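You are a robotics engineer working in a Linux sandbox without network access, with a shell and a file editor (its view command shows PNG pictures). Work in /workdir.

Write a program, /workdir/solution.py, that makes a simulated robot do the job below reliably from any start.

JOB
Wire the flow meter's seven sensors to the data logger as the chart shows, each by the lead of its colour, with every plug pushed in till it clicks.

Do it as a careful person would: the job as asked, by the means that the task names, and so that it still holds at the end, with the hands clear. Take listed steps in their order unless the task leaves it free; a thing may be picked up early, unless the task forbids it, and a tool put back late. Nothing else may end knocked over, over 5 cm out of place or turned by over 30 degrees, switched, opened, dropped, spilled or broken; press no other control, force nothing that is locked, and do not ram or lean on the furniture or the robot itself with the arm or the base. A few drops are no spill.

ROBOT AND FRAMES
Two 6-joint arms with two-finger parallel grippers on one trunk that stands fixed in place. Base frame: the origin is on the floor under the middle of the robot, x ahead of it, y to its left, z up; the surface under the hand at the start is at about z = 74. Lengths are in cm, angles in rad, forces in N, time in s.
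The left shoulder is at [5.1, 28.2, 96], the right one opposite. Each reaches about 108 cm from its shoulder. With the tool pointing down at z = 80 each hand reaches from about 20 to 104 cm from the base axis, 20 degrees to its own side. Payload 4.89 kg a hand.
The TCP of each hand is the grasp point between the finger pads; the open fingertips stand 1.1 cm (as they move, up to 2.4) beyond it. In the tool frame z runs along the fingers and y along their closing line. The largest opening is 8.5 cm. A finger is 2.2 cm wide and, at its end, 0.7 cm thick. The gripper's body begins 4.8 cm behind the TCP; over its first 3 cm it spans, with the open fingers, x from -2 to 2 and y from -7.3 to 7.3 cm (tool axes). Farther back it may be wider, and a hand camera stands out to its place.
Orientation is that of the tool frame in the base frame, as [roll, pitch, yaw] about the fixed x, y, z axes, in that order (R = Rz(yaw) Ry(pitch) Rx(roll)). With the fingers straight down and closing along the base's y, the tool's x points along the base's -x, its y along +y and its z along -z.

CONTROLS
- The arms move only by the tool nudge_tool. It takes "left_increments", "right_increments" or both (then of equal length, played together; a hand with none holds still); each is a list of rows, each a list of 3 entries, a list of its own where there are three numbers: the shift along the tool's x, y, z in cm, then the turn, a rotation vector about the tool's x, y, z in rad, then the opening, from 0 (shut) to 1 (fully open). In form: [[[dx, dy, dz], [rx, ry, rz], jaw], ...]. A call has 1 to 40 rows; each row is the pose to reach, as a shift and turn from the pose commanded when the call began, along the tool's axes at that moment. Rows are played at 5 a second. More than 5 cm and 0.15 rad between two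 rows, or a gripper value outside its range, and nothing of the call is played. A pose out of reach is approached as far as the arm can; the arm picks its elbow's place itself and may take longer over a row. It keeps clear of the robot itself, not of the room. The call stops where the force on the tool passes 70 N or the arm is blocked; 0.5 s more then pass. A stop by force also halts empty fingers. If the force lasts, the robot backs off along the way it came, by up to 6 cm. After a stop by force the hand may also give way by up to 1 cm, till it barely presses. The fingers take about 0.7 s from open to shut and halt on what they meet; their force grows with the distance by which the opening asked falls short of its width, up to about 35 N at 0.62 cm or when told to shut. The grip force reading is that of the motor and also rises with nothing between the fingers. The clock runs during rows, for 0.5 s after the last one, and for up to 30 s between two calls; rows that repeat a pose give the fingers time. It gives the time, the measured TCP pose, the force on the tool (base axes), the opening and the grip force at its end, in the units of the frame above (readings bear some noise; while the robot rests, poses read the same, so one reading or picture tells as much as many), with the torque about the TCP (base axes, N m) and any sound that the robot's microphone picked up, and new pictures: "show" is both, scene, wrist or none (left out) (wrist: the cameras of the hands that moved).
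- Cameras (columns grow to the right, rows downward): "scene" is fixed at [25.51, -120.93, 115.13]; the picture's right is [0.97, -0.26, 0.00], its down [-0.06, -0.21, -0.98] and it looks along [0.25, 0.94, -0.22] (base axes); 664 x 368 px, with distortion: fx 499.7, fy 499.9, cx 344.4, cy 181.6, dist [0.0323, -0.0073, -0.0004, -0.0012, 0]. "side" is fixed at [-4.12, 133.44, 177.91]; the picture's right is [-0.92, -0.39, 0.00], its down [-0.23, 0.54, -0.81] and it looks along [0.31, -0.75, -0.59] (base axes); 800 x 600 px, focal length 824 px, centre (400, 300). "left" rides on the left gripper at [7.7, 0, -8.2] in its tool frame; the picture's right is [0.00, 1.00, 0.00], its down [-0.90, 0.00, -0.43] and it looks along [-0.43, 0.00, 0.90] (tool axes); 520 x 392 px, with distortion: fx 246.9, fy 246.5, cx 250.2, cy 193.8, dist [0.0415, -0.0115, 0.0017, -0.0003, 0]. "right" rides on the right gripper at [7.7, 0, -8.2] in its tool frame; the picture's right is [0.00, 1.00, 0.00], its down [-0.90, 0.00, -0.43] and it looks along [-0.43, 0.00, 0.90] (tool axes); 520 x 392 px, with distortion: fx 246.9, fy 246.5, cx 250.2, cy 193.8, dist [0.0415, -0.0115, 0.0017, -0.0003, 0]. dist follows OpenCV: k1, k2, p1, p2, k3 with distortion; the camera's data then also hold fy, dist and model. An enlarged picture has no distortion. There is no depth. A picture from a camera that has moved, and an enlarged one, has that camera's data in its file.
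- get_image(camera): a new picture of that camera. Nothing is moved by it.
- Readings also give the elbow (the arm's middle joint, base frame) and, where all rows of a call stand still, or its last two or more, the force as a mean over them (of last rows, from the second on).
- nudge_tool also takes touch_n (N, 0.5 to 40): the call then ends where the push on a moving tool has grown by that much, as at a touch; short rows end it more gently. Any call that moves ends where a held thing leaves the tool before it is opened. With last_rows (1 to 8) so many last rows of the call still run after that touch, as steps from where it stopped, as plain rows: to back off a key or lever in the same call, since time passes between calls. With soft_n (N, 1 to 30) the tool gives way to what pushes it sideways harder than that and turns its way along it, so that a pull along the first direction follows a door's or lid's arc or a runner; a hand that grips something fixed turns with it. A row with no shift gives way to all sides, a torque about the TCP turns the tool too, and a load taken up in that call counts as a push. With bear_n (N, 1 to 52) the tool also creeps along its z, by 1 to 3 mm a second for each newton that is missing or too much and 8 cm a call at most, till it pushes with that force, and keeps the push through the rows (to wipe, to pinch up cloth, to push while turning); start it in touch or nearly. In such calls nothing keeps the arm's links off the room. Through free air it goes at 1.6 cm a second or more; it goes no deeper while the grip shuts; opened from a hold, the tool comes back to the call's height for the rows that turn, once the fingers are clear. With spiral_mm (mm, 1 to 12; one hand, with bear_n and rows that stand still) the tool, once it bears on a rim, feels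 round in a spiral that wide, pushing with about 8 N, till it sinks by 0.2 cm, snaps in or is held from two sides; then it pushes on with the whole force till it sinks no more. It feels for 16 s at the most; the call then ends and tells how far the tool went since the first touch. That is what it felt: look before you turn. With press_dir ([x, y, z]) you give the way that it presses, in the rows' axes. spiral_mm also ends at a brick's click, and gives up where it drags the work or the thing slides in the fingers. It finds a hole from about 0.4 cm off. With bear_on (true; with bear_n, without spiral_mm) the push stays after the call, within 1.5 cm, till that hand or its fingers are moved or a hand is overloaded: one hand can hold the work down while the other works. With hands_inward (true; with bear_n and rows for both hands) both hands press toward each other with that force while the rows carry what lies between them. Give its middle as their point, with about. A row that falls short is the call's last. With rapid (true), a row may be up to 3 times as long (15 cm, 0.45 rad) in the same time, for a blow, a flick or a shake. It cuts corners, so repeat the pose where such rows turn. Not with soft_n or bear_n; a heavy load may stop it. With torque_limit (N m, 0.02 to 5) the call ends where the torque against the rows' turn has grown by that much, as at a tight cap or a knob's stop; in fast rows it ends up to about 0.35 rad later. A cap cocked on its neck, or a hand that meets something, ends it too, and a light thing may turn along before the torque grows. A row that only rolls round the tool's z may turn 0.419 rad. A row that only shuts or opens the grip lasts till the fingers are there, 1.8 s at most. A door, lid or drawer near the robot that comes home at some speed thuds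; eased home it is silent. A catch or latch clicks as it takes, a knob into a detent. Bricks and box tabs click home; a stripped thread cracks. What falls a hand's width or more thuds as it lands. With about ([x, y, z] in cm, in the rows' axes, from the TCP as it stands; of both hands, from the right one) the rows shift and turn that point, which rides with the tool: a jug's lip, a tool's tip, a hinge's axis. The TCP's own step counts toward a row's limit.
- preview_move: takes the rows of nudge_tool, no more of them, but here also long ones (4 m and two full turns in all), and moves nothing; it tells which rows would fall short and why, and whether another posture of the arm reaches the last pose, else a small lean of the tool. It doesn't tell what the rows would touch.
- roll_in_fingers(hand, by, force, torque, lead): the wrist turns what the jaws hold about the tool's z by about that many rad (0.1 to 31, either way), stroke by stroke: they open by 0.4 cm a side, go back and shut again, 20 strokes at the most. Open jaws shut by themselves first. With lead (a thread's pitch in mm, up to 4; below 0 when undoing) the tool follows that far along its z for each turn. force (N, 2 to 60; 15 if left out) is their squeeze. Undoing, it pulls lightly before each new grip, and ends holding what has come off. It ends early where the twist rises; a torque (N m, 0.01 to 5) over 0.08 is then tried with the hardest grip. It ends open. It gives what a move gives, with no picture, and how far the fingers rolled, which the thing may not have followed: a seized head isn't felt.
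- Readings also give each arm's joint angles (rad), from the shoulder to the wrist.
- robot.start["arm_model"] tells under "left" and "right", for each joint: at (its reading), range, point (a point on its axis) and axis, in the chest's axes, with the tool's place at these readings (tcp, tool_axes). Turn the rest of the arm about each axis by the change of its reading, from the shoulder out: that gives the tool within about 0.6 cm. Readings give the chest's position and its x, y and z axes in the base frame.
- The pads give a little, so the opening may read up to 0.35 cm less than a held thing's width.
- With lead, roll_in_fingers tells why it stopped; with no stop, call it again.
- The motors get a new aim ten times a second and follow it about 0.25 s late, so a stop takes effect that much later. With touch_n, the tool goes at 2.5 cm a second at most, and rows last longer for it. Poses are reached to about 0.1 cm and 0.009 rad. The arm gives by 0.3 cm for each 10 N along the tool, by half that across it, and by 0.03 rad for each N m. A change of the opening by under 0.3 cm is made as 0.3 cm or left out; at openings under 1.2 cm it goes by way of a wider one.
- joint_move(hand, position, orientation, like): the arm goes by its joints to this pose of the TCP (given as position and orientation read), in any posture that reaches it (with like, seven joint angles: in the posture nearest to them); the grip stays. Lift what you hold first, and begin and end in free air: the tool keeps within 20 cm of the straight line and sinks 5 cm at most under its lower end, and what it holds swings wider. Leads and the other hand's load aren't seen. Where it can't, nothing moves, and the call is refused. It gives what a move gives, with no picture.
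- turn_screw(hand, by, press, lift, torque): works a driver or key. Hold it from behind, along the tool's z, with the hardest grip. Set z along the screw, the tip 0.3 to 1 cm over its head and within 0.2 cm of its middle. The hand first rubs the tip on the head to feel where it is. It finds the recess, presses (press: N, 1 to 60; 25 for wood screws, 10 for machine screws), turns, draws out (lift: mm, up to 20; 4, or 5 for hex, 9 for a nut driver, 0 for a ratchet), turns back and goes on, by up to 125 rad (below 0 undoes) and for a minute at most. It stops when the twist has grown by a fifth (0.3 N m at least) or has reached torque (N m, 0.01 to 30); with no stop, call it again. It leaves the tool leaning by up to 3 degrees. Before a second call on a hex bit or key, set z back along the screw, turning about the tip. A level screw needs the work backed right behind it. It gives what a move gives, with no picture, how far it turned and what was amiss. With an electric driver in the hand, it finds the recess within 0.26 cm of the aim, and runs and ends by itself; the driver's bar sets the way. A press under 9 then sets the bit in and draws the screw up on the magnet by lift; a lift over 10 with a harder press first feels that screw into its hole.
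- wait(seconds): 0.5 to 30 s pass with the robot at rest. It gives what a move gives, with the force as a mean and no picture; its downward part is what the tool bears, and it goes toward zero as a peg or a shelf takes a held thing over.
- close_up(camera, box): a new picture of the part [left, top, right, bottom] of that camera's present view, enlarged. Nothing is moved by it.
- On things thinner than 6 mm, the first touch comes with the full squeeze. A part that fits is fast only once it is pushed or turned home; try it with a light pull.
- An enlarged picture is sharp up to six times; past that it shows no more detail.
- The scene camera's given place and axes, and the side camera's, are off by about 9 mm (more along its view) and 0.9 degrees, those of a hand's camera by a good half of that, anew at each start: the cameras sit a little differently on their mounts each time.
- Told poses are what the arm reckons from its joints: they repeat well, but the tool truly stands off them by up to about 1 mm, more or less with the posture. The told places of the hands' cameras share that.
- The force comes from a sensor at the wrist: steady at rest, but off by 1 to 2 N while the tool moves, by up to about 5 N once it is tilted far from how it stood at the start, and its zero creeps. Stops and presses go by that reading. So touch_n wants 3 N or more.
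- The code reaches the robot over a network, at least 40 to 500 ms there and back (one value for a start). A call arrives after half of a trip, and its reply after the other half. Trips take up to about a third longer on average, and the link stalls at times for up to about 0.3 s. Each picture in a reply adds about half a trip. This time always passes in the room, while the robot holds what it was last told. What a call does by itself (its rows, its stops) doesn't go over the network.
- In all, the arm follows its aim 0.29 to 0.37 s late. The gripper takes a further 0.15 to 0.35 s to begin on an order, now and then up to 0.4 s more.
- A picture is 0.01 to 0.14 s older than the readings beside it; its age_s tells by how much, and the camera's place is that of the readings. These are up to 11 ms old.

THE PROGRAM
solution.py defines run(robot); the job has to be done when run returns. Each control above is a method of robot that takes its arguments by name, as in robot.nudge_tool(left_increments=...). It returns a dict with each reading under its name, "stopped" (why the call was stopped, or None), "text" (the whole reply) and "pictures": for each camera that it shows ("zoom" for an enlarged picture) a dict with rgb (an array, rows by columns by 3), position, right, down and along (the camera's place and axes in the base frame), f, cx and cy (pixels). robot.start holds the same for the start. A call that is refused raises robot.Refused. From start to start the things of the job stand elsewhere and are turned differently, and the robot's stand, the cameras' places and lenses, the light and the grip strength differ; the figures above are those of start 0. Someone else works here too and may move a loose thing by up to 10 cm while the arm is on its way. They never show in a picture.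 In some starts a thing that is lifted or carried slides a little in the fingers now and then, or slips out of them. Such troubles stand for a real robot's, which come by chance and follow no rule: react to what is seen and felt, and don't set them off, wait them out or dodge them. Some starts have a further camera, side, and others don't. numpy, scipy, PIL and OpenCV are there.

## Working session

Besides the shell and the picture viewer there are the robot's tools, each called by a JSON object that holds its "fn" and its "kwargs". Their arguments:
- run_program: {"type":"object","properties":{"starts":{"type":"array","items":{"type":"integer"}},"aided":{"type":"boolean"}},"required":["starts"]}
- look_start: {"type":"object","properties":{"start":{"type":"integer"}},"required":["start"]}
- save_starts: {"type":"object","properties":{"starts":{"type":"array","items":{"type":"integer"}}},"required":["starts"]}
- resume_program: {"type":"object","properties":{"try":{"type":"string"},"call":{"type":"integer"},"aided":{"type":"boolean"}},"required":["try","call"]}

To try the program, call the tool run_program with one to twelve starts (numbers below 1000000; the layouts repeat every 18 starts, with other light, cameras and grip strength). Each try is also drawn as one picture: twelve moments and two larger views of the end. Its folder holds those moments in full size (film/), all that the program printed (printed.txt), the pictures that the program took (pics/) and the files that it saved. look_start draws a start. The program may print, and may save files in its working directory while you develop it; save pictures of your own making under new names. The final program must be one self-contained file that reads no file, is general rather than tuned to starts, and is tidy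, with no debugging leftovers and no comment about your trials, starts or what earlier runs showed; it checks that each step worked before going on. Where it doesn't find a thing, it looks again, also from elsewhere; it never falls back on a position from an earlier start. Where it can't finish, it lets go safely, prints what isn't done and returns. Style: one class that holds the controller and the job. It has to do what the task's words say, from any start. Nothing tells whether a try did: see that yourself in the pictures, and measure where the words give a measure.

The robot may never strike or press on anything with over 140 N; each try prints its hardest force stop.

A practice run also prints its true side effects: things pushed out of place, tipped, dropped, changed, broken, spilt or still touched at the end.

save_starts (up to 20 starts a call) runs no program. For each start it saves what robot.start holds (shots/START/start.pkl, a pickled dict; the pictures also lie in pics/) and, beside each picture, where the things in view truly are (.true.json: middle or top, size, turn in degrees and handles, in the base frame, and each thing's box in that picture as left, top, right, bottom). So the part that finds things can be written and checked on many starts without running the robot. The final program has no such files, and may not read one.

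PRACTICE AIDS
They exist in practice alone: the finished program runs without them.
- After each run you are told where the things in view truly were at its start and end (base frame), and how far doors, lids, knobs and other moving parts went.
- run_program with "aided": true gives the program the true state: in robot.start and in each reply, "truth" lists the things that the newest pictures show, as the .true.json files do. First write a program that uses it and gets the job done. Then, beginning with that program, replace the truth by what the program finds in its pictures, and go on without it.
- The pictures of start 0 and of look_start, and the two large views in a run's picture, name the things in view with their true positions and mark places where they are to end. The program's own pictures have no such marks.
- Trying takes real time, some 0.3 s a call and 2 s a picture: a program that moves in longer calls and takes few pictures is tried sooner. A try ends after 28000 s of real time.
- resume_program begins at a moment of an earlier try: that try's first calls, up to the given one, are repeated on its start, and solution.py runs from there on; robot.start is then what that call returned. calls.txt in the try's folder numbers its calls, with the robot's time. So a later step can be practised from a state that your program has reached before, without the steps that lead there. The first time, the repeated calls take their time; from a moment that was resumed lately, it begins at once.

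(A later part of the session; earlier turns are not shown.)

```bash
cd /workdir/dev; ls; wc -l p*.py; cat p7_work.py
```

```text
__pycache__
base.py
e1.py
e2.py
e3.py
ends.py
fake.py
final.py
final_021.py
geo.py
held.pkl
hv.py
load.py
m_left0.png
m_left1.png
m_right0.png
m_right1.png
m_scene0.png
m_scene1.png
mk.sh
mont.py
old1
old2
old3
old4
old5
ov.py
p0_head.py
p1_geom.py
p2_pic.py
p3_sock.py
p4_move.py
p5_read.py
p6_hold.py
p6_room.py
p7_work.py
p8_job.py
p9_dev.py
reg.py
rewrap.py
show.png
show.py
strip.py
t10.py
t11.py
t12.py
t13.py
t14.py
t15.py
t16.py
t17.py
t18.py
t19.py
t2.py
t20.py
t21.py
t22.py
t23.py
t24.py
t25.py
t26.py
t27.py
t28.py
t29.py
t3.py
t30.py
t31.py
t32.py
t33.py
t34.py
t35.py
t36.py
t37.py
t38.py
t39.py
t4.py
t40.py
t41.py
t42.py
t43.py
t5.py
t6.py
t7.py
t8.py
t9.py
t_l.py
t_ortho.py
t_plugs.py
tl.py
w.py
x1.py
x2.py
x3.py
x4.py
x5.py
x6.py
x7.py
x8.py
  104 p0_head.py
   73 p1_geom.py
  219 p2_pic.py
   89 p3_sock.py
   78 p4_move.py
  100 p5_read.py
   71 p6_hold.py
  201 p6_room.py
  298 p7_work.py
  196 p8_job.py
   50 p9_dev.py
 1479 total

    # ------------------------------------------------------- finding plugs

    def raised(self, pose, height):
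        """A pose moved up or down till the closed fingertips are this high above the table."""
        place, axes = pose
        return place + (TABLE + height - (place + self.finger_reach(0) * axes[:, 2])[2]) * UP, axes

    def travel(self, hand, pose, opening):
        """Takes an empty hand to a pose by a way that clears the devices, feeling its way into a tight place."""
        self.opening[hand] = opening
        tight = self.clearance(pose, opening) < 1.0
        for height in (0, 10, 15):
            route = [max(end, self.raised(end, height), key=lambda p: p[0][2]) for end in (self.pose(hand), pose)]
            route += [] if tight else [pose]
            if min(self.clearance(step, opening) for step in self.path(hand, route, 2.0, 0.2)[1:]) > 1.0:
                break
        return self.move(hand, route) and (not tight or self.move(hand, [pose], step=0.5, touch_n=6))

    def overview(self, hand, viewpoint):
        """A view of the table before a hand's device."""
        row = self.rows[hand]
        self.tag = "over"  # DEV
        place = self.from_row(row, (viewpoint[0], OUTWARD[hand] * viewpoint[1], 21))
        self.travel(hand, (place, self.attitude(row.yaw, -0.1)), FULL_OPENING)
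        return self.look(hand)

    def half_hidden(self, views):
        """The plugs that show, if only faintly, at the same place in several views; the surest first."""
        plugs = [plug for view in views for plug in self.find_plugs(view, least=FAINT)]

        def support(plug):
            return sum(other.score for other in plugs
                       if other.colour == plug.colour and np.linalg.norm(other.middle - plug.middle) < 0.8
                       and abs(self.wrap(other.yaw - plug.yaw)) < 0.5)

        return sorted((plug for plug in plugs if support(plug) > 0.9), key=lambda plug: -support(plug) - plug.score)

    def loose_plugs(self, hand, colours):
        """Of each of these colours, the loose plug that belongs to a hand's side."""
        plugs, views = {}, []
        middle = np.mean([row.middle for row in self.rows.values()], 0)

        def adopt(sightings):
            for plug in sightings:
                own_end = OUTWARD[hand] * (plug.middle[1] - middle[1] + 10 * np.sin(plug.yaw)) > 0
                if plug.colour in colours and (own_end or plug.colour in self.seated[OTHER[hand]]):
                    plugs.setdefault(plug.colour, plug)

        for viewpoint in VIEWPOINTS:
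            views.append(self.overview(hand, viewpoint))
            sightings = self.find_plugs(views[-1])
            adopt(sorted(sightings, key=lambda plug: (plug.score < SURE, -OUTWARD[hand] * plug.middle[1])))
            if len(plugs) == len(colours):
                return plugs
            if plugs and len(views) >= 3:
                break
        adopt(self.half_hidden(views))
        return plugs

    def seen_again(self, view, plug):
        """A plug as a new view shows it, or None. Where it is half
        hidden but still in its place, the earlier sighting holds."""
        seen = self.find_plugs(view, plug.middle, 14.0)
        alike = [other for other in seen if other.colour == plug.colour]
        fresh = min(alike, key=lambda other: np.linalg.norm(other.middle - plug.middle), default=None)
        if fresh is None or (fresh.score < 1.0 and abs(self.wrap(fresh.yaw - plug.yaw)) > 0.6):
            evidence = self.plug_evidence(view, plug.colour)
            barrel, _ = self.plug_match(view, evidence, plug.middle, self.heading(plug.yaw))
            if barrel > -0.2:
                return plug
        if fresh:
            fresh.others += [other for other in plug.others if all(other.colour != p.colour for p in seen)]
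        return fresh

    def hover(self, hand, plug, shunned):
        """Brings the hand over a plug and sees it afresh. Gives the plug and its grasp: without the
        plug if the hand cannot get there, and neither if the plug is gone or cannot be grasped."""
        self.tag = "hover"  # DEV
        grasp = self.best_grasp(plug, shunned)
        for _ in range(3):
            above = grasp and self.raised(grasp.pose, 6.0 + 1.4 * max(0, grasp.behind - 1))
            if not (grasp and self.travel(hand, above, grasp.opening)):
                return None, grasp
            fresh = self.seen_again(self.look(hand), plug)
            if fresh is None:
                return (plug, grasp) if "unseen" in shunned else (None, None)
            plug, planned, grasp = fresh, grasp, self.best_grasp(fresh, shunned)
            if (grasp and np.linalg.norm(grasp.pose[0] - planned.pose[0]) < 1.5
                    and abs(self.wrap(grasp.yaw - planned.yaw)) < 0.4):
                return plug, grasp
        return plug if grasp and self.travel(hand, self.raised(grasp.pose, 6.0), grasp.opening) else None, grasp

    # ------------------------------------------------------- handling plugs

    def set_jaws(self, hand, *openings):
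        """Takes the fingers through these openings. Gives the width at which they come to rest."""
        self.opening[hand] = openings[-1]
        self.send(hand, [[[0, 0, 0], [0, 0, 0], opening / FULL_OPENING] for opening in openings])
        return self.width(hand)

    def width(self, hand):
        return self.state[hand + "_gripper_width"]

    def grip(self, hand, kind):
        """Shuts the fingers in a kind of grasp. Gives the hand's pose as they took hold, or None. A barrel is
        squeezed hard only once it is off the table, where it could wedge under the fingertips."""
        narrowest, widest = GRASP_WIDTHS[kind]
        closing = GENTLE_CLOSING if kind in SIDE_GRASPS else (0.0,)
        if not narrowest < self.set_jaws(hand, *closing) < widest:
            return None
        place, axes = self.pose(hand)
        if kind in SIDE_GRASPS:
            self.move(hand, [(place + 1.2 * UP, axes)], step=0.4, touch_n=12)
            if self.width(hand) < narrowest or self.set_jaws(hand, 0.0) < narrowest:
                return None
        return place, axes

    def pick(self, hand, colour, grasp):
        """Grasps a lead from above it. Gives how its plug lies in the hand, or None."""
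        self.tag = "pick"  # DEV
        self.opening[hand] = grasp.opening
        self.move(hand, [self.raised(grasp.pose, 4.0), grasp.pose], step=0.35, touch_n=4)
        hold = self.pose(hand)[0][2] - grasp.pose[0][2] < 0.7 and self.grip(hand, grasp.kind)
        if not hold:
            self.let_go(hand, grasp.opening)
            return None
        place, axes = hold
        middle, axis = (grasp.middle - place) @ axes, grasp.axis @ axes
        if grasp.kind != "ends":
            middle[1] = axis[1] = 0.0
        axis /= np.linalg.norm(axis)
        return Record(colour=colour, middle=middle, axis=axis, grasp=grasp, width=self.width(hand))

    def let_go(self, hand, opening):
        """Opens the fingers and draws them up."""
        self.set_jaws(hand, max(opening, self.width(hand) + 0.7) if self.opening[hand] == 0 else opening)
        place, axes = self.pose(hand)
        self.move(hand, [self.raised((place - 1.5 * axes[:, 2], axes), 7.0)], step=1.2)

    def holds(self, hand, held):
        return self.width(hand) > 0.55 * held.width

    def check_hold(self, hand, held):
        """Measures anew how the plug lies in the fingers. Tells whether it is fit to be pushed."""
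        place, axes = self.pose(hand)
        view = self.look(hand, place + (held.middle + self.corners((-3, 3), (-2, 2), (-1, 1))) @ axes.T)
        middle, axis, clarity = self.see_held(view, held.middle, held.axis)
        self.note("held", held.colour, held.middle, held.axis, "->", middle, axis, round(clarity, 2))  # DEV
        if clarity < 0.5:
            return False
        held.middle, held.axis = middle, axis
        return abs(middle[0]) < 0.9 and middle[2] < 2.45 and -0.05 < axis[2] < 0.5

    def carry(self, hand, held, route):
        """Takes a held plug along a route, stopping at any tug. Tells whether it got there."""
        return self.move(hand, route, step=0.5, touch_n=12) and self.holds(hand, held)

    def lifting(self, hand, height):
        """A route that lifts a plug and draws it clear of the device."""
        row = self.rows[hand]
        place, axes = self.pose(hand)
        away = self.heading(row.yaw) * min(0.0, -5.5 - self.in_row(row, place)[0])
        lifted = [self.raised((place + part * away, axes), height) for part in (0.5, 1)]
        return [(place + 0.1 * away + UP, axes), *lifted]

    def shift(self, hand, held, spot, yaw):
        """Lays the held plug down at a spot with this bearing, or else where the hand is stopped."""
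        self.tag = "shift"  # DEV
        now, bearing = self.angles(hand, self.pose(hand))[0], self.arm_bearing(hand, spot)
        yaw = np.clip(now + self.wrap(yaw + held.grasp.turn - now), bearing - MOST_TWIST, bearing + MOST_TWIST)
        axes = self.attitude(yaw, held.grasp.lean)
        goal = spot - axes @ held.middle, axes
        for height in (min(2.5 + 0.7 * held.grasp.behind, CARRY_HEIGHT), CARRY_HEIGHT):
            route = [*self.lifting(hand, height), self.raised(goal, height)]
            if min(self.clearance(step, held.width) for step in self.path(hand, route, 1.0, 0.2)[3:]) > 0.3:
                break
        self.carry(hand, held, route)
        self.set_down(hand, held.grasp.opening)

    def set_down(self, hand, opening):
        """Lowers to the table what the fingers still hold, and lets go."""
        if self.width(hand) > GRASP_WIDTHS["cord"][0]:
            self.move(hand, [self.raised(self.pose(hand), 0.7)], step=0.3, touch_n=4)
        self.let_go(hand, opening)

    # ------------------------------------------------------- seating plugs

    def facing_socket(self, hand, held, gap):
        """The pose that has the held plug in line with its socket, the pin a gap before it."""
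        row = self.rows[hand]
        axes = self.attitude(row.yaw, np.arcsin(held.axis[2]))
        mouth = self.socket(hand, held.colour) + PIN_SAG * UP
        return mouth - gap * self.heading(row.yaw) - axes @ (held.middle + PIN_END * held.axis), axes

    def bring(self, hand, held):
        """Carries a plug to its socket. It goes by the device's face, so that the slack of
        its lead does not push other leads toward the table's edge."""
        self.tag = "carry"  # DEV
        row = self.rows[hand]
        route = self.lifting(hand, CARRY_HEIGHT)
        place, axes = route[-1]
        behind, left, _ = self.in_row(row, place)
        aside = np.clip(left - self.in_row(row, self.socket(hand, held.colour))[1], -3, 3)
        if behind < -7:
            route.append(self.raised((self.from_row(row, (-6, left - aside, 0)), axes), CARRY_HEIGHT + 3))
        route += [self.raised(self.facing_socket(hand, held, 2.5), CARRY_HEIGHT), self.facing_socket(hand, held, 1.5)]
        return self.carry(hand, held, route)

    def push(self, hand, force, **options):
        """Bears on the socket with the held plug."""
        self.send(hand, [[[0, 0, 0], [0, 0, 0], 0.0]] * 7, bear_n=force,
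                  press_dir=(self.heading(self.rows[hand].yaw) @ self.pose(hand)[1]).tolist(), **options)

    def depth(self, hand, held):
        """How far the held plug's pin is in behind the device's face."""
        place, axes = self.pose(hand)
        return self.in_row(self.rows[hand], place + axes @ (held.middle + PIN_END * held.axis))[0]

    def press_home(self, hand, held, clicks):
        """Pushes the plug harder and harder, feeling for the hole where its pin does not go in, till there
        are more clicks than so many, and then once more to its stop. Tells whether it clicked."""
        mouth = min(self.depth(hand, held), 0.1)
        for force in PUSHES:
            self.push(hand, force)
            self.note("pushed", held.colour, force, round(mouth, 2), round(self.depth(hand, held), 2), self.clicks > clicks)  # DEV
            if self.clicks == clicks and self.holds(hand, held) and self.depth(hand, held) < mouth + 0.15:
                if force > PUSHES[0]:
                    break
                self.push(hand, 10, spiral_mm=6)
            if not self.holds(hand, held):
                break
            if self.clicks > clicks:
                self.push(hand, max(force, PUSHES[1]))
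                break
        if self.holds(hand, held):
            self.push(hand, 4)
        return self.clicks > clicks

    def draw_back(self, hand, held):
        """Draws the held plug back from its socket. Tells whether the hand came free of the socket."""
        self.move(hand, [self.facing_socket(hand, held, 1.5)], step=0.3, touch_n=30)
        return self.depth(hand, held) < -0.6 or not self.holds(hand, held)

    def seat(self, hand, held):
        """Pushes the plug, held before its socket, home and lets go. Tells whether it stays in the socket."""
        for _ in range(3):
            self.tag = "held"  # DEV
            if not (self.holds(hand, held) and self.check_hold(hand, held)):
                return False
            if self.clearance(self.facing_socket(hand, held, -PIN_HOME), held.width) < 0.0:
                self.note("no room")  # DEV
                return False
            self.tag = "push"  # DEV
            clicks = self.clicks
            self.move(hand, [self.facing_socket(hand, held, 0.7)], step=0.4, touch_n=8)
            self.move(hand, [self.facing_socket(hand, held, -0.9)], step=0.15, touch_n=4)
            clicked = self.press_home(hand, held, clicks)
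            if not clicked:  # DEV
                self.tag = "miss"; self.look(hand, self.pose(hand)[0] + (held.middle + self.corners((-3, 3), (-2, 2), (-1, 1))) @ self.pose(hand)[1].T)  # DEV
            if clicked or not self.draw_back(hand, held):
                self.seated[hand][held.colour] = clicked
                self.let_go(hand, 2.3)
                return True
        return False

    def press_again(self, hand, colour):
        """Grips a plug that may not be home in its socket and pushes it once more.
        One that has not clicked even then is drawn out and seated anew."""
        self.tag = "anew"  # DEV
        held = Record(colour=colour, middle=np.array([-0.2, 0.0, 1.9]), axis=self.heading(np.pi, LEAN), width=1.4)
        place, axes = self.facing_socket(hand, held, 0.2 - PIN_HOME)
        clicked, clicks = self.seated[hand].pop(colour, False), self.clicks
        above = self.raised((place - self.heading(self.rows[hand].yaw), axes), CARRY_HEIGHT)
        reached = self.travel(hand, above, 2.6) and self.move(hand, [(place, axes)], step=0.3, touch_n=4)
        if reached and self.set_jaws(hand, *GENTLE_CLOSING, 0.0) > GRASP_WIDTHS["full"][0]:
            self.push(hand, PUSHES[1 if clicked else -1])
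            self.push(hand, 4)
            clicked = clicked or self.clicks > clicks
            if not clicked and self.draw_back(hand, held):
                if not self.seat(hand, held):
                    self.carry(hand, held, [self.facing_socket(hand, held, 7.0)])
                    self.set_down(hand, 2.3)
                return
        if clicked or self.holds(hand, held):
            self.seated[hand][colour] = clicked
        self.let_go(hand, 2.6)

    def standing_out(self, hand, view, colour):
        """How far the plug of a colour stands out of its socket in a view, or None if it does not show there."""
        row = self.rows[hand]
        home = self.socket(hand, colour) - (PIN_END - PIN_HOME) * self.heading(row.yaw)
        evidence = self.plug_evidence(view, colour)
        middle, yaw = self.fit_plug(view, evidence, home, row.yaw)
        barrel, _ = self.plug_match(view, evidence, middle, self.heading(yaw))
        out, aside, _ = self.in_row(row, home) - self.in_row(row, middle)
        self.note("stands", colour, round(out, 2), round(aside, 2), round(yaw - row.yaw, 2), round(barrel, 2))  # DEV
        return out if barrel > 0.15 and abs(aside) < 0.7 and abs(out) < 1.2 else None
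```

```bash
cd /workdir/dev; cat p0_head.py; cat p8_job.py; cat p9_dev.py; cat mk.sh; cat x8.py x3.py
```

```text
"""Wires the flow meter's sensors to the data logger as the chart shows.

Lengths are in cm and angles in rad, in the robot's base frame. The left hand
serves the meter and the right hand the logger.
"""
from types import SimpleNamespace as Record

import cv2
import numpy as np
from scipy import ndimage, optimize
from scipy.spatial.transform import Rotation

HANDS = ("left", "right")
OTHER = {"left": "right", "right": "left"}
OUTWARD = {"left": 1, "right": -1}
UP = np.array([0.0, 0.0, 1.0])
TABLE = 74.0
FULL_OPENING = 8.5
SHOULDER = (5.1, 28.2)
MOST_TWIST = 2.85

# Hue of each coloured lead in degrees; the seventh lead is white.
HUES = {"red": 1, "orange": 25, "yellow": 48, "green": 134, "blue": 219, "purple": 276}
COLOURS = (*HUES, "white")

# A plug's parts as (place along its axis, radius), from the barrel's middle.
BARREL = ((-1.28, 0.65), (-1.18, 0.75), (1.18, 0.75), (1.28, 0.65))
BOOT = ((-2.47, 0.29), (-1.28, 0.5))
PLUG_RADIUS = 0.75
PIN_END = 2.6
PIN_HOME = 0.78
LEAD_LENGTH = 64.0

# The scores from which a plug in a picture counts as seen beyond doubt, plainly, and faintly.
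SURE = 1.2
PLAIN = 0.7
FAINT = 0.25

# A seated plug's cord: distances from the socket, and its heights above the table there.
HANGING_CORD = ((4, 8, 15), (3.6, 3.0, 0.3))

# The edges that a hand's camera sees of a held plug: place along the axis, radius,
# first and last angle from the top, and whether it is brighter outside (1) or inside (-1).
PLUG_EDGES = (
    (-2.46, 0.19, 0.1, 1.1, -1),
    (-2.3, 0.315, 1.35, 1.7, 1),
    (-1.95, 0.38, 1.35, 1.7, 1),
    (-1.6, 0.44, 1.35, 1.7, 1),
    (-1.28, 0.48, 0.1, 1.3, 1),
    (-1.12, 0.75, 0.1, 1.0, 0),
    (-1.12, 0.75, 1.6, 2.1, 0),
    (1.21, 0.75, 0.1, 0.9, 0),
    (1.42, 0.75, 0.1, 0.8, 0),
    (1.67, 0.75, 0.1, 0.8, 0),
)

# The socket rows: number of sockets and their spacing, by the hand that serves them.
ROWS = {"left": (7, 4.5), "right": (8, 3.9)}
SOCKET_HEIGHT = 3.6
SOCKET_RADIUS = 0.83

# Boxes round each device, as (behind its face, left of its row's middle, above the table).
BODIES = {
    "left": [((0, -15.3, -1), (3.2, 15.3, 6.2)), ((2.4, -14, -1), (7, 14, 10)), ((5.5, -17.3, -1), (15, 17.3, 13.5))],
    "right": [((0, -16.3, -1), (10, 16.3, 8.5))],
}

# What the fingers' opening may read in each kind of grasp.
GRASP_WIDTHS = {"full": (1.1, 2.0), "shallow": (1.1, 2.0), "reversed": (1.1, 2.0),
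                "boot": (0.3, 1.55), "cord": (0.1, 0.65), "ends": (1.1, 5.2)}

# The grasps of a barrel by its sides, and the openings by which the fingers close gently on it.
SIDE_GRASPS = ("full", "shallow", "reversed")
GENTLE_CLOSING = (1.88, 1.56, 1.24, 0.9)

# Places to look at the table from, as (toward the device, outward along it).
VIEWPOINTS = ((-8.5, 8), (-6, 22), (-6, -6), (-16, 12), (-12, 36), (-12, -16))

# The hand leans back this far with a plug, so that its body clears the devices.
LEAN = 0.17
CARRY_HEIGHT = 6.3

# The pin is aimed this high, since it dips as it is pushed; and the pushes to try, in N.
PIN_SAG = 0.1
PUSHES = (20, 32, 45)
MOST_TRIES = 12


class Wiring:
    """The controller and the job."""

    def __init__(self, robot):
        self.robot = robot
        self.state = robot.start
        self.opening = {hand: FULL_OPENING for hand in HANDS}
        self.mount = {hand: np.zeros(6) for hand in HANDS}
        self.calibrated = False
        self.rows = {}
        self.targets = {}
        self.seated = {hand: {} for hand in HANDS}  # colour: whether its plug has clicked
        self.tried = {hand: {colour: [] for colour in COLOURS} for hand in HANDS}
        self.pressed_again = set()
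        self.clicks = 0
        self.first_view = {hand: self.view_of(hand, self.state["pictures"][hand]) for hand in HANDS}

    # ------------------------------------------------------------- the job

    def park(self, hand):
        side = OUTWARD[hand]
        self.opening[hand] = FULL_OPENING
        place, axes = self.pose(hand)
        lifted = np.array([*place[:2], max(place[2], TABLE + 26)])
        return self.move(hand, [(lifted, axes), (np.array([38, 72 * side, 108]), self.attitude(0.5 * side))], step=4.8)

    def survey_row(self, hand, middle):
        """Finds a hand's row of sockets and the way its camera sits. Gives the views of the row, or None."""
        self.tag = "row"  # DEV
        for ahead, aside in ((-1, 20), (-9, 20), (-1, 32), (-1, 8), (-9, 32), (-9, 8)):
            place = np.array([middle[0] + ahead, middle[1] + aside * OUTWARD[hand], TABLE + 21])
            self.move(hand, [(place, self.attitude(0, 0.5))])
            views = [self.look(hand)]
            row = self.find_row(views[0], *ROWS[hand])
            if row is None:
                continue
            self.rows[hand] = row
            self.tag = "cal"  # DEV
            for yaw, lean in ((0.6, 0.35), (0, 0.9), (-0.6, 0.35)):
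                self.move(hand, [self.pose_to_see(hand, row.middle, 23, self.attitude(row.yaw + yaw, lean))])
                views.append(self.look(hand))
            if self.calibrate(hand, views):
                return views
            del self.rows[hand]
            self.mount[hand] = np.zeros(6)
        return None

    def survey_chart(self, numerals):
        """The logger's socket for each colour, once two readings of the chart agree; or None."""
        hand, readings = "right", []
        self.tag = "chart"  # DEV
        for offset, yaw in (((0, 8, 28), 0), ((-5, 16, 28), 0), ((-5, 0, 28), 0), ((-10, 12, 30), 0.3)):
            self.move(hand, [(self.rows[hand].middle + offset, self.attitude(yaw, 0.88))])
            view = self.look(hand)
            whole = self.read_chart(view, numerals)
            if whole is None:
                continue
            near = self.read_chart(self.look(hand, view.place + 30 * self.rays(view, whole.bounds)), numerals)
            for reading in (whole, near):
                if reading and reading.plain and reading.match > 0.5:
                    if reading.sockets in readings:
                        return reading.sockets
                    readings.append(reading.sockets)
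        return None

    def survey(self):
        """Finds both rows of sockets and which lead belongs in which. Tells whether all was found."""
        middles = [plug.middle - LEAD_LENGTH / 2 * self.heading(plug.yaw)
                   for view in self.first_view.values() for plug in self.find_plugs(view)]
        middle = np.median(middles or [self.pose(hand)[0] for hand in HANDS], 0)
        self.park("left")
        views = self.survey_row("right", middle)
        self.targets["right"] = views and self.survey_chart(self.read_numerals(views[0]))
        self.park("right")
        views = self.survey_row("left", middle)
        readings = [self.read_labels(views[k]) for k in (2, 0, 1, 3)] if views else []
        self.targets["left"] = next(filter(None, readings), None)
        self.calibrated = True
        return all(self.targets.values())

    def next_plug(self, hand, plugs, waiting):
        """The plug to take next, and whether it may go straight to its socket."""
        tried = self.tried[hand]

        def covered(plug):
            return [other for other in plugs.values()
                    if other is not plug and self.covers(hand, plug.colour, other.middle)
                    and len(tried[other.colour]) < 7 and tried[other.colour].count("cleared") < 3]

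        def cost(plug):
            grasp = self.best_grasp(plug, tried[plug.colour])
            effort = (0.5 * grasp.cost if grasp else 50) + len(tried[plug.colour]) ** 2 / 4
            return effort + 6 * len(covered(plug)) + 1.5 * waiting.index(plug.colour)

        plug = min(plugs.values(), key=cost)
        return (covered(plug)[0], False) if covered(plug) else (plug, True)

    def handle(self, hand, plug, before, draw=None):
        """Takes a plug and seats it; or shifts it to a better place, if its grasp will not do for that,
        the leads before it need the room or it is to be drawn outward. Gives what came of it."""
        fresh, grasp = self.hover(hand, plug, self.tried[hand][plug.colour])
        self.note("take", plug.colour, before, fresh and round(fresh.score, 2), grasp and (grasp.kind, round(grasp.cost, 2), grasp.behind, grasp.opening))  # DEV
        if fresh is None:
            return grasp.kind if grasp else "unseen"
        plug.middle, plug.yaw = fresh.middle, fresh.yaw
        self.code = grasp.kind[0].upper() if grasp.kind == "full" and grasp.opening > 2.3 else grasp.kind[0]  # DEV
        held = self.pick(hand, plug.colour, grasp)
        if held is None:
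            return grasp.kind
        outcome = "cleared" if before else "shifted"
        if not before and not draw and grasp.kind in ("full", "shallow") and held.width < 1.55:
            if self.bring(hand, held) and self.seat(hand, held):
                return "seated"
            outcome = "missed"
            place, axes = self.pose(hand)
            plug.middle, plug.yaw = place + axes @ held.middle, self.bearing_of(axes @ held.axis)
        if self.holds(hand, held):
            self.shift(hand, held, *self.free_spot(hand, plug, before, draw or -10))
        else:
            self.let_go(hand, 2.3)
        return outcome

    def take_up_slack(self, hand, plug):
        """Has the other hand draw a lead along by its far plug,
        so that its slack pushes no other lead off the table."""
        other = OTHER[hand]
        self.park(hand)
        for far in self.loose_plugs(other, [plug.colour]).values():
            self.tried[other][far.colour].append(self.handle(other, far, [], self.slack(hand, plug)))
        self.park(other)
        return "drawn"

    def serve(self, hand):
        """Seats the loose plugs of a hand's side, from the inner sockets outward."""
        order = sorted(COLOURS, key=lambda colour: -OUTWARD[hand] * self.targets[hand][colour])
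        tried = self.tried[hand] = {colour: [] for colour in COLOURS}
        while waiting := [c for c in order if c not in self.seated[hand] and len(tried[c]) < MOST_TRIES]:
            if sum(k not in ("shifted", "cleared", "seated", "drawn") for t in tried.values() for k in t) > 14 or self.state["time_s"] > 1700:  # DEV
                raise TimeoutError  # DEV
            plugs = self.loose_plugs(hand, waiting)
            self.note("plugs", hand, [(c[0], self.in_row(self.rows[hand], p.middle)[:2].round(1).tolist(), round(p.yaw, 1)) for c, p in plugs.items()])  # DEV
            if not plugs:
                break
            plug, straight = self.next_plug(hand, plugs, waiting)
            before = [] if straight else [c for c in waiting if c != plug.colour and self.covers(hand, c, plug.middle)]
            self.code = ""  # DEV
            draw = straight and plug.colour not in self.seated[OTHER[hand]] and self.slack(hand, plug) > 6
            if draw and tried[plug.colour].count("drawn") < 3:
                tried[plug.colour].append(self.take_up_slack(hand, plug))
            else:
                tried[plug.colour].append(self.handle(hand, plug, before))
            print(hand[0] + plug.colour[0] + self.code + dict(drawn="~", seated="+", shifted=">", cleared="]", missed="-", unseen="?").get(tried[plug.colour][-1], "0"), end=" ")  # DEV

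    def inspect(self, hand):
        """Looks whether a side's plugs are all home. One that is gone counts as loose
        again, and one that may stand out or has not clicked is pressed again."""
        seated, outs = self.seated[hand], dict.fromkeys(COLOURS)
        for viewpoint in ((-6.5, 0), (-5, 7), (-5, -7)):
            view = self.overview(hand, viewpoint)
            outs.update({colour: self.standing_out(hand, view, colour) for colour in COLOURS if outs[colour] is None})
            if None not in outs.values():
                break
        usual = np.median([out for out in outs.values() if out is not None] or [0])
        whole = True
        for colour, out in outs.items():
            leeway = 0.35 if (hand, colour) in self.pressed_again else 0.15
            if out is None:
                seated.pop(colour, None)
            elif not seated.get(colour) or out > usual + leeway:
                self.pressed_again.add((hand, colour))
                self.press_again(hand, colour)
            else:
                continue
            print("!" + hand[0] + colour[0], out and round(out - usual, 2), end=" ")  # DEV
            whole = False
        return whole

    def wire(self):
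        """Seats both ends of every lead, till a look at both devices finds nothing amiss."""
        for _ in range(4):
            self.serve("left")
            self.park("left")
            self.serve("right")
            whole = self.inspect("right")
            self.park("right")
            if self.inspect("left") and whole:
                break

    def leave(self):
        """Puts down whatever is held, takes the hands away and prints what is done and what is not."""
        for hand in HANDS:
            if self.opening[hand] == 0:
                self.set_down(hand, 2.3)
            self.park(hand)
        for hand, device in zip(HANDS, ("flow meter", "data logger")):
            undone = [colour for colour in COLOURS if not self.seated[hand].get(colour)]
            if undone:
                print(f"Not clicked home in the {device}: {', '.join(undone)}.")
            else:
                print(f"All seven plugs have clicked home in the {device}.")

    def run(self):
        try:
            if self.survey():
                self.wire()
            else:
                print("The sockets, their labels or the chart could not be read.")
        except self.robot.Refused as refusal:
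            print(f"The robot refused a move: {refusal}")
        except TimeoutError:  # DEV
            print("gave up")  # DEV
        self.leave()

    # DEVBEGIN
    kept = None
    tag = ""

    def keep(self, view):
        if self.kept is None:
            self.kept = []
        view.tag = self.tag
        view.time = self.state["time_s"]
        view.mount = self.mount[view.hand].copy()
        view.truth = self.state.get("truth")
        view.seated = {h: dict(c) for h, c in self.seated.items()}
        self.kept.append(Record(**dict(vars(view), layers=None)))

    def dump(self):
        import pickle
        out = [{k: v for k, v in vars(view).items() if k != "layers"} for view in self.kept or []]
        pickle.dump(dict(views=out, rows={h: vars(r) for h, r in self.rows.items() if r}, mount=self.mount, targets=self.targets), open("views.pkl", "wb"))

    def note(self, *words):
        with open("trace.txt", "a") as f, np.printoptions(precision=2, suppress=True, linewidth=250, legacy="1.25"):
            print("#", self.state["time_s"], *words, file=f)

    @classmethod
    def resumed(cls, robot, run):
        robot.start = dict(robot.wait(seconds=0.5), pictures={h: robot.get_image(camera=h)["pictures"][h] for h in HANDS})
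        job = cls(robot)
        job.restore(run)
        return job

    def restore(self, run):
        import pickle, re
        D = pickle.load(open(f"/workdir/runs/{run}/views.pkl", "rb"))
        self.mount = D["mount"]
        self.rows = {h: Record(**r) for h, r in D["rows"].items()}
        self.calibrated = True
        self.targets = D["targets"]
        for h in HANDS:
            w = self.state[h + "_gripper_width"]
            self.opening[h] = 0.0 if self.state[h + "_grasp_force"] > 10 else min(w, 8.5)
        return D

    def trace(self, hands):
        r = self.state
        with open("trace.txt", "a") as f:
            for h in hands:
                print(self.tag, h[0], r["time_s"], r[h + "_position"], r[h + "_orientation"], "F", r[h + "_ft_force"], "w", r[h + "_gripper_width"],
                      r[h + "_grasp_force"], r.get("heard", ""), r.get(f"the {h} tool went since the first touch", ""), (r["stopped"] or "")[:110], file=f)
    # DEVEND
#!/bin/bash
cd /workdir; cat dev/p0_head.py dev/p1_geom.py dev/p2_pic.py dev/p3_sock.py dev/p4_move.py $(ls dev/p[5-8]_*.py 2>/dev/null) dev/p9_dev.py dev/$1.py > solution.py; python3 -m py_compile solution.py


def run(robot):
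    k=int(open("/tmp/counter").read()); open("/tmp/counter","w").write(str(k+1))
    d=[[0,0,0],[0,0.12,0],[0,0.2,-0.08],[0,0.06,-0.12]][k]
    job = Wiring.resumed(robot, "022_start106")
    robot.nudge_tool(right_increments=[[d,[0,0,0],2.2/8.5]])
    job.state = robot.wait(seconds=0.5)
    print(d, job.grip("right","shallow") is not None)
    print(open("trace.txt").read())


def run(robot):
    job = Wiring(robot)
    try:
        job.run()
    finally:
        job.dump()
```

```bash
cd /workdir; grep -n "" runs/042_start123/trace.txt | awk -F: '{print}' | grep -E "^[0-9]+:(push|held|miss|# )" | sed -n 1,400p | cut -c1-220 | awk '{print}' | grep -n "" | sed -n 1,10p; wc -l runs/042_start123/trace.txt; cat runs/042_start123/printed.txt
```

```text
1:6:# 15.1 calib right [ -0.39  -0.6   -0.95  -0.    -0.    -0.01  72.59 -29.39  77.61  -0.     3.9 ] 0.03419525783654365 [8, 6, 8, 6]
2:13:# 35.0 calib left [ 0.32 -0.25 -0.5  -0.    0.01  0.01 72.47  8.06 77.57 -0.    4.5 ] 0.09613067029833644 [7, 5, 7, 5]
3:14:# 35.0 labels [0.15 0.15 0.16 0.18 0.13 0.14 0.37] [0.41 0.69 0.29 0.24 0.06 0.23 0.67]
4:15:# 35.0 labels [0.12 0.15 0.15 0.31 0.1  0.04 0.37] [0.37 0.59 0.28 0.22 0.06 0.22 0.61]
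5:16:# 35.0 labels [0.86 1.25 0.14 0.23 0.12 0.01 0.09] [0.01 0.6  0.28 0.25 0.07 0.23 0.72]
6:17:# 35.0 labels [0.14 0.22 0.13 0.19 0.13 0.06 0.38] [0.41 0.7  0.3  0.26 0.06 0.2  0.25]
7:19:# 38.0 plugs left [('y', [-5.1, 22.9], 1.5), ('p', [-17.2, 16.6], 1.6), ('w', [-6.9, 15.9], 1.6), ('g', [-15.1, 9.7], 1.6), ('r', [-22.6, 9.2], 1.6), ('o', [-10.6, 4.6], 1.6), ('b', [-4.0, 0.6], 1.6)]
8:21:# 43.6 take orange [] 1.62 ('full', 0.94, 0.0, 2.2)
9:28:# 66.8 held orange [-0.08  0.    1.95] [-0.99  0.    0.17] -> [-0.08  0.05  2.02] [-0.99  0.01  0.16] 0.93
10:29:push l 68.8 [68.71, -5.49, 79.61] [-3.137, 0.159, 3.14] F [-0.1, -0.1, 0.0] w 1.4 17.3   
741 runs/042_start123/trace.txt
lof- los+ lpf~ lpf+ lbf+ lws- lwf- lwf+ lgf+ lyf+ lrf+ rbe> rbf+ rrs+ rws+ ryf+ rof+ rgf- rgf- rgf- rgf- rgf- rgf- rgf] rpf- rpf- rpf- rpf- rpf- rpf- rpf- rgf- rpf- gave up
All seven plugs have clicked home in the flow meter.
Not clicked home in the data logger: green, purple.
```

```bash
cd /workdir; cat dev/p4_move.py dev/p6_hold.py
```

```text
    # -------------------------------------------------------------- motion

    def pose(self, hand):
        axes = Rotation.from_euler("xyz", self.state[hand + "_orientation"]).as_matrix()
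        return np.array(self.state[hand + "_position"], float), axes

    def send(self, hand, rows, **options):
        """Plays rows for a hand, and listens for a plug's click."""
        self.state = self.robot.nudge_tool(**{hand + "_increments": rows}, **options)
        self.clicks += "snap" in str(self.state.get("heard"))
        self.trace([hand])  # DEV

    def arm_bearing(self, hand, place):
        """The bearing of a hand at this place when its wrist is in the middle of its range."""
        return self.bearing_of(place[:2] - np.multiply(SHOULDER, (1, OUTWARD[hand])))

    def angles(self, hand, pose):
        """The yaw, lean and roll of a pose, the yaw within half a turn of the arm's bearing."""
        yaw, roll, rise = Rotation.from_matrix(pose[1] * (-1, 1, -1)).as_euler("ZXY")
        bearing = self.arm_bearing(hand, pose[0])
        return np.array([bearing + self.wrap(yaw - bearing), -rise, roll])

    def path(self, hand, route, step, turn):
        """The poses, a row apart, that lead along a route without passing the wrist's stop."""
        stops = [np.append(pose[0], self.angles(hand, pose)) for pose in (self.pose(hand), *route)]
        poses = []
        for start, end in zip(stops, stops[1:]):
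            count = int(max(np.linalg.norm((end - start)[:3]) / step, np.linalg.norm((end - start)[3:]) / turn)) + 1
            poses += [(between[:3], self.attitude(*between[3:])) for between in np.linspace(start, end, count + 1)[1:]]
        return poses

    def move(self, hand, route, step=3.5, turn=0.13, **options):
        """Takes a hand through a list of (place, axes). Tells whether it arrived."""
        path = self.path(hand, route, step, turn)
        while path:
            place, axes = self.pose(hand)
            rows = []
            while path and len(rows) < 40 and (not rows or np.linalg.norm(rows[-1][1]) < 2.8):
                goal = path.pop(0)
                spin = Rotation.from_matrix(axes.T @ goal[1]).as_rotvec()
                rows.append([((goal[0] - place) @ axes).tolist(), spin.tolist(), self.opening[hand] / FULL_OPENING])
            self.send(hand, rows, **options)
            if self.state["stopped"] or not self.arrived(hand, goal):
                return False
        return True

    def arrived(self, hand, goal):
        place, axes = self.pose(hand)
        return np.linalg.norm(place - goal[0]) < 0.7 and Rotation.from_matrix(axes.T @ goal[1]).magnitude() < 0.08

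    def look(self, hand, points=None):
        """A new view from a hand's camera; given points, an enlarged one that holds them all."""
        if points is None:
            view = self.view_of(hand, self.robot.get_image(camera=hand)["pictures"][hand])
        else:
            whole = self.camera(hand)
            size = np.array(whole.rgb.shape[1::-1], float)
            pixels = self.project(whole, points)
            extent = size * np.clip((np.ptp(pixels, axis=0) / size).max(), 1 / 6, 1)
            corner = np.clip((pixels.min(0) + pixels.max(0) - extent) / 2, 0, size - extent)
            box = [int(value) for value in (*corner, *(corner + extent))]
            view = self.view_of(hand, self.robot.close_up(camera=hand, box=box)["pictures"]["zoom"])
        self.keep(view)  # DEV
        return view

    def camera(self, hand, pose=None):
        """The view that a hand's camera has at its present pose or another, without the picture."""
        view = Record(**vars(self.first_view[hand]))
        (start, start_axes), (place, axes) = view.pose, pose or self.pose(hand)
        view.told_place = place + axes @ start_axes.T @ (view.told_place - start)
        view.told_axes = axes @ start_axes.T @ view.told_axes
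        return self.mounted(view, self.mount[hand])

    def pose_to_see(self, hand, target, distance, axes):
        """The pose with these axes that has the target in the middle of the hand's picture."""
        camera = self.camera(hand, (np.zeros(3), axes))
        return target - camera.place - distance * camera.axes[:, 2], axes

    # ------------------------------------------------- the plug in the hand

    @staticmethod
    def edge_probes(edges, depths):
        """Points across edges of a plug, at these depths outside them, as (along, left, up);
        and whether the outside is the brighter (1), the darker (-1) or either (0)."""
        points, senses = [], []
        for along, radius, first, last, sense in edges:
            for turn in np.outer((-1, 1), np.linspace(first, last, 5)).ravel():
                points.append([(along, (radius + d) * np.sin(turn), (radius + d) * np.cos(turn)) for d in depths])
                senses.append(sense)
        return np.array(points), np.array(senses)

    @staticmethod
    def contrast(steps, senses):
        """How strong steps in colour are, in the sense that each should have."""
        return np.where(senses > 0, steps.max(-1), np.where(senses < 0, -steps.min(-1), np.abs(steps).max(-1)))

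    def see_held(self, view, middle, axis):
        """The middle and axis of the plug between the fingers, in the tool's axes, from
        its edges in an enlarged view, and how clear these edges are from 0 to 1."""
        place, axes = view.pose
        eye = Record(**dict(vars(view), place=(view.place - place) @ axes, axes=axes.T @ view.axes))
        pivot = middle + BOOT[1][0] * axis
        sight = (pivot - eye.place) / np.linalg.norm(pivot - eye.place)
        ways = np.array([np.cross(sight, (0, 1, 0)), (0, 1, 0), sight])
        image = cv2.GaussianBlur(view.rgb.astype(np.float32), (0, 0), 1.0)
        shades = np.log(image + 12)

        def placed(poses, points):
            """Points of the plug for poses of (across the sight, aside, away, pitch, yaw)."""
            turns = np.column_stack([np.arctan2(axis[2], -axis[0]) + poses[:, 3], poses[:, 4]])
            turned = Rotation.from_euler("YZ", turns).as_matrix() * (-1, 1, -1)
            arms = points.reshape(-1, 3) - (BOOT[1][0], 0, 0)
            return (pivot + poses[:, :3] @ ways)[:, None] + arms @ turned.transpose(0, 2, 1)

        def search(start, edges, depth, *spans):
            points, senses = self.edge_probes(edges, (depth, -depth))
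            changes = np.meshgrid(*[np.linspace(-reach, reach, count) for reach, count in spans])
            poses = start + np.stack(changes, -1).reshape(-1, 5)
            values = self.sample(eye, shades, placed(poses, points))
            clarity = np.tanh(self.contrast(values[:, 0::2] - values[:, 1::2], senses) / 0.35).mean(1)
            best = np.argmax(clarity - 0.05 * poses[:, 2] ** 2 - 0.1 * poses[:, 3] ** 2)
            return poses[best], clarity[best]

        def refine(start):
            depths = np.linspace(-0.064, 0.064, 17)
            points, senses = self.edge_probes(PLUG_EDGES, depths)
            lines = placed(start[None], points).reshape(points.shape)
            slopes = np.gradient(self.sample(eye, image, lines), axis=1)
            strength = np.maximum(self.contrast(slopes, senses[:, None]), 0)
            crest = np.maximum(strength - 0.6 * strength.max(1, keepdims=True), 0) + 1e-6
            pixels = self.project(eye, lines)
            found = (pixels * crest[..., None]).sum(1) / crest.sum(1, keepdims=True)
            normals = pixels[:, -1] - pixels[:, 0]
            normals *= (np.tanh(strength.max(1) / 3) / np.linalg.norm(normals, axis=1))[:, None]

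            def misfit(p):
                errors = ((self.project(eye, placed(p[None], points[:, 8]))[0] - found) * normals).sum(1)
                return np.append(errors / 0.7, p[2] / 0.25)

            return optimize.least_squares(misfit, start, loss="cauchy", x_scale=(1, 1, 5, 1, 1)).x

        boot = [edge for edge in PLUG_EDGES if edge[4]]
        pose, _ = search(np.zeros(5), boot, 0.08, (1.0, 35), (0.24, 7), (0.6, 3), (0.4, 3), (0.12, 3))
        pose, _ = search(pose, boot, 0.05, (0.06, 5), (0.06, 5), (0.3, 5), (0.3, 5), (0.1, 5))
        pose, _ = search(pose * (1, 1, 0, 0, 1), PLUG_EDGES, 0.03, (0.06, 7), (0, 1), (0.9, 13), (0.6, 49), (0, 1))
        pose = refine(refine(pose))
        middle, ahead = placed(pose[None], np.array([(0, 0, 0), (1, 0, 0)]))[0]
        return middle, ahead - middle, search(pose, PLUG_EDGES[:-2], 0.04, *[(0, 1)] * 5)[1]
```

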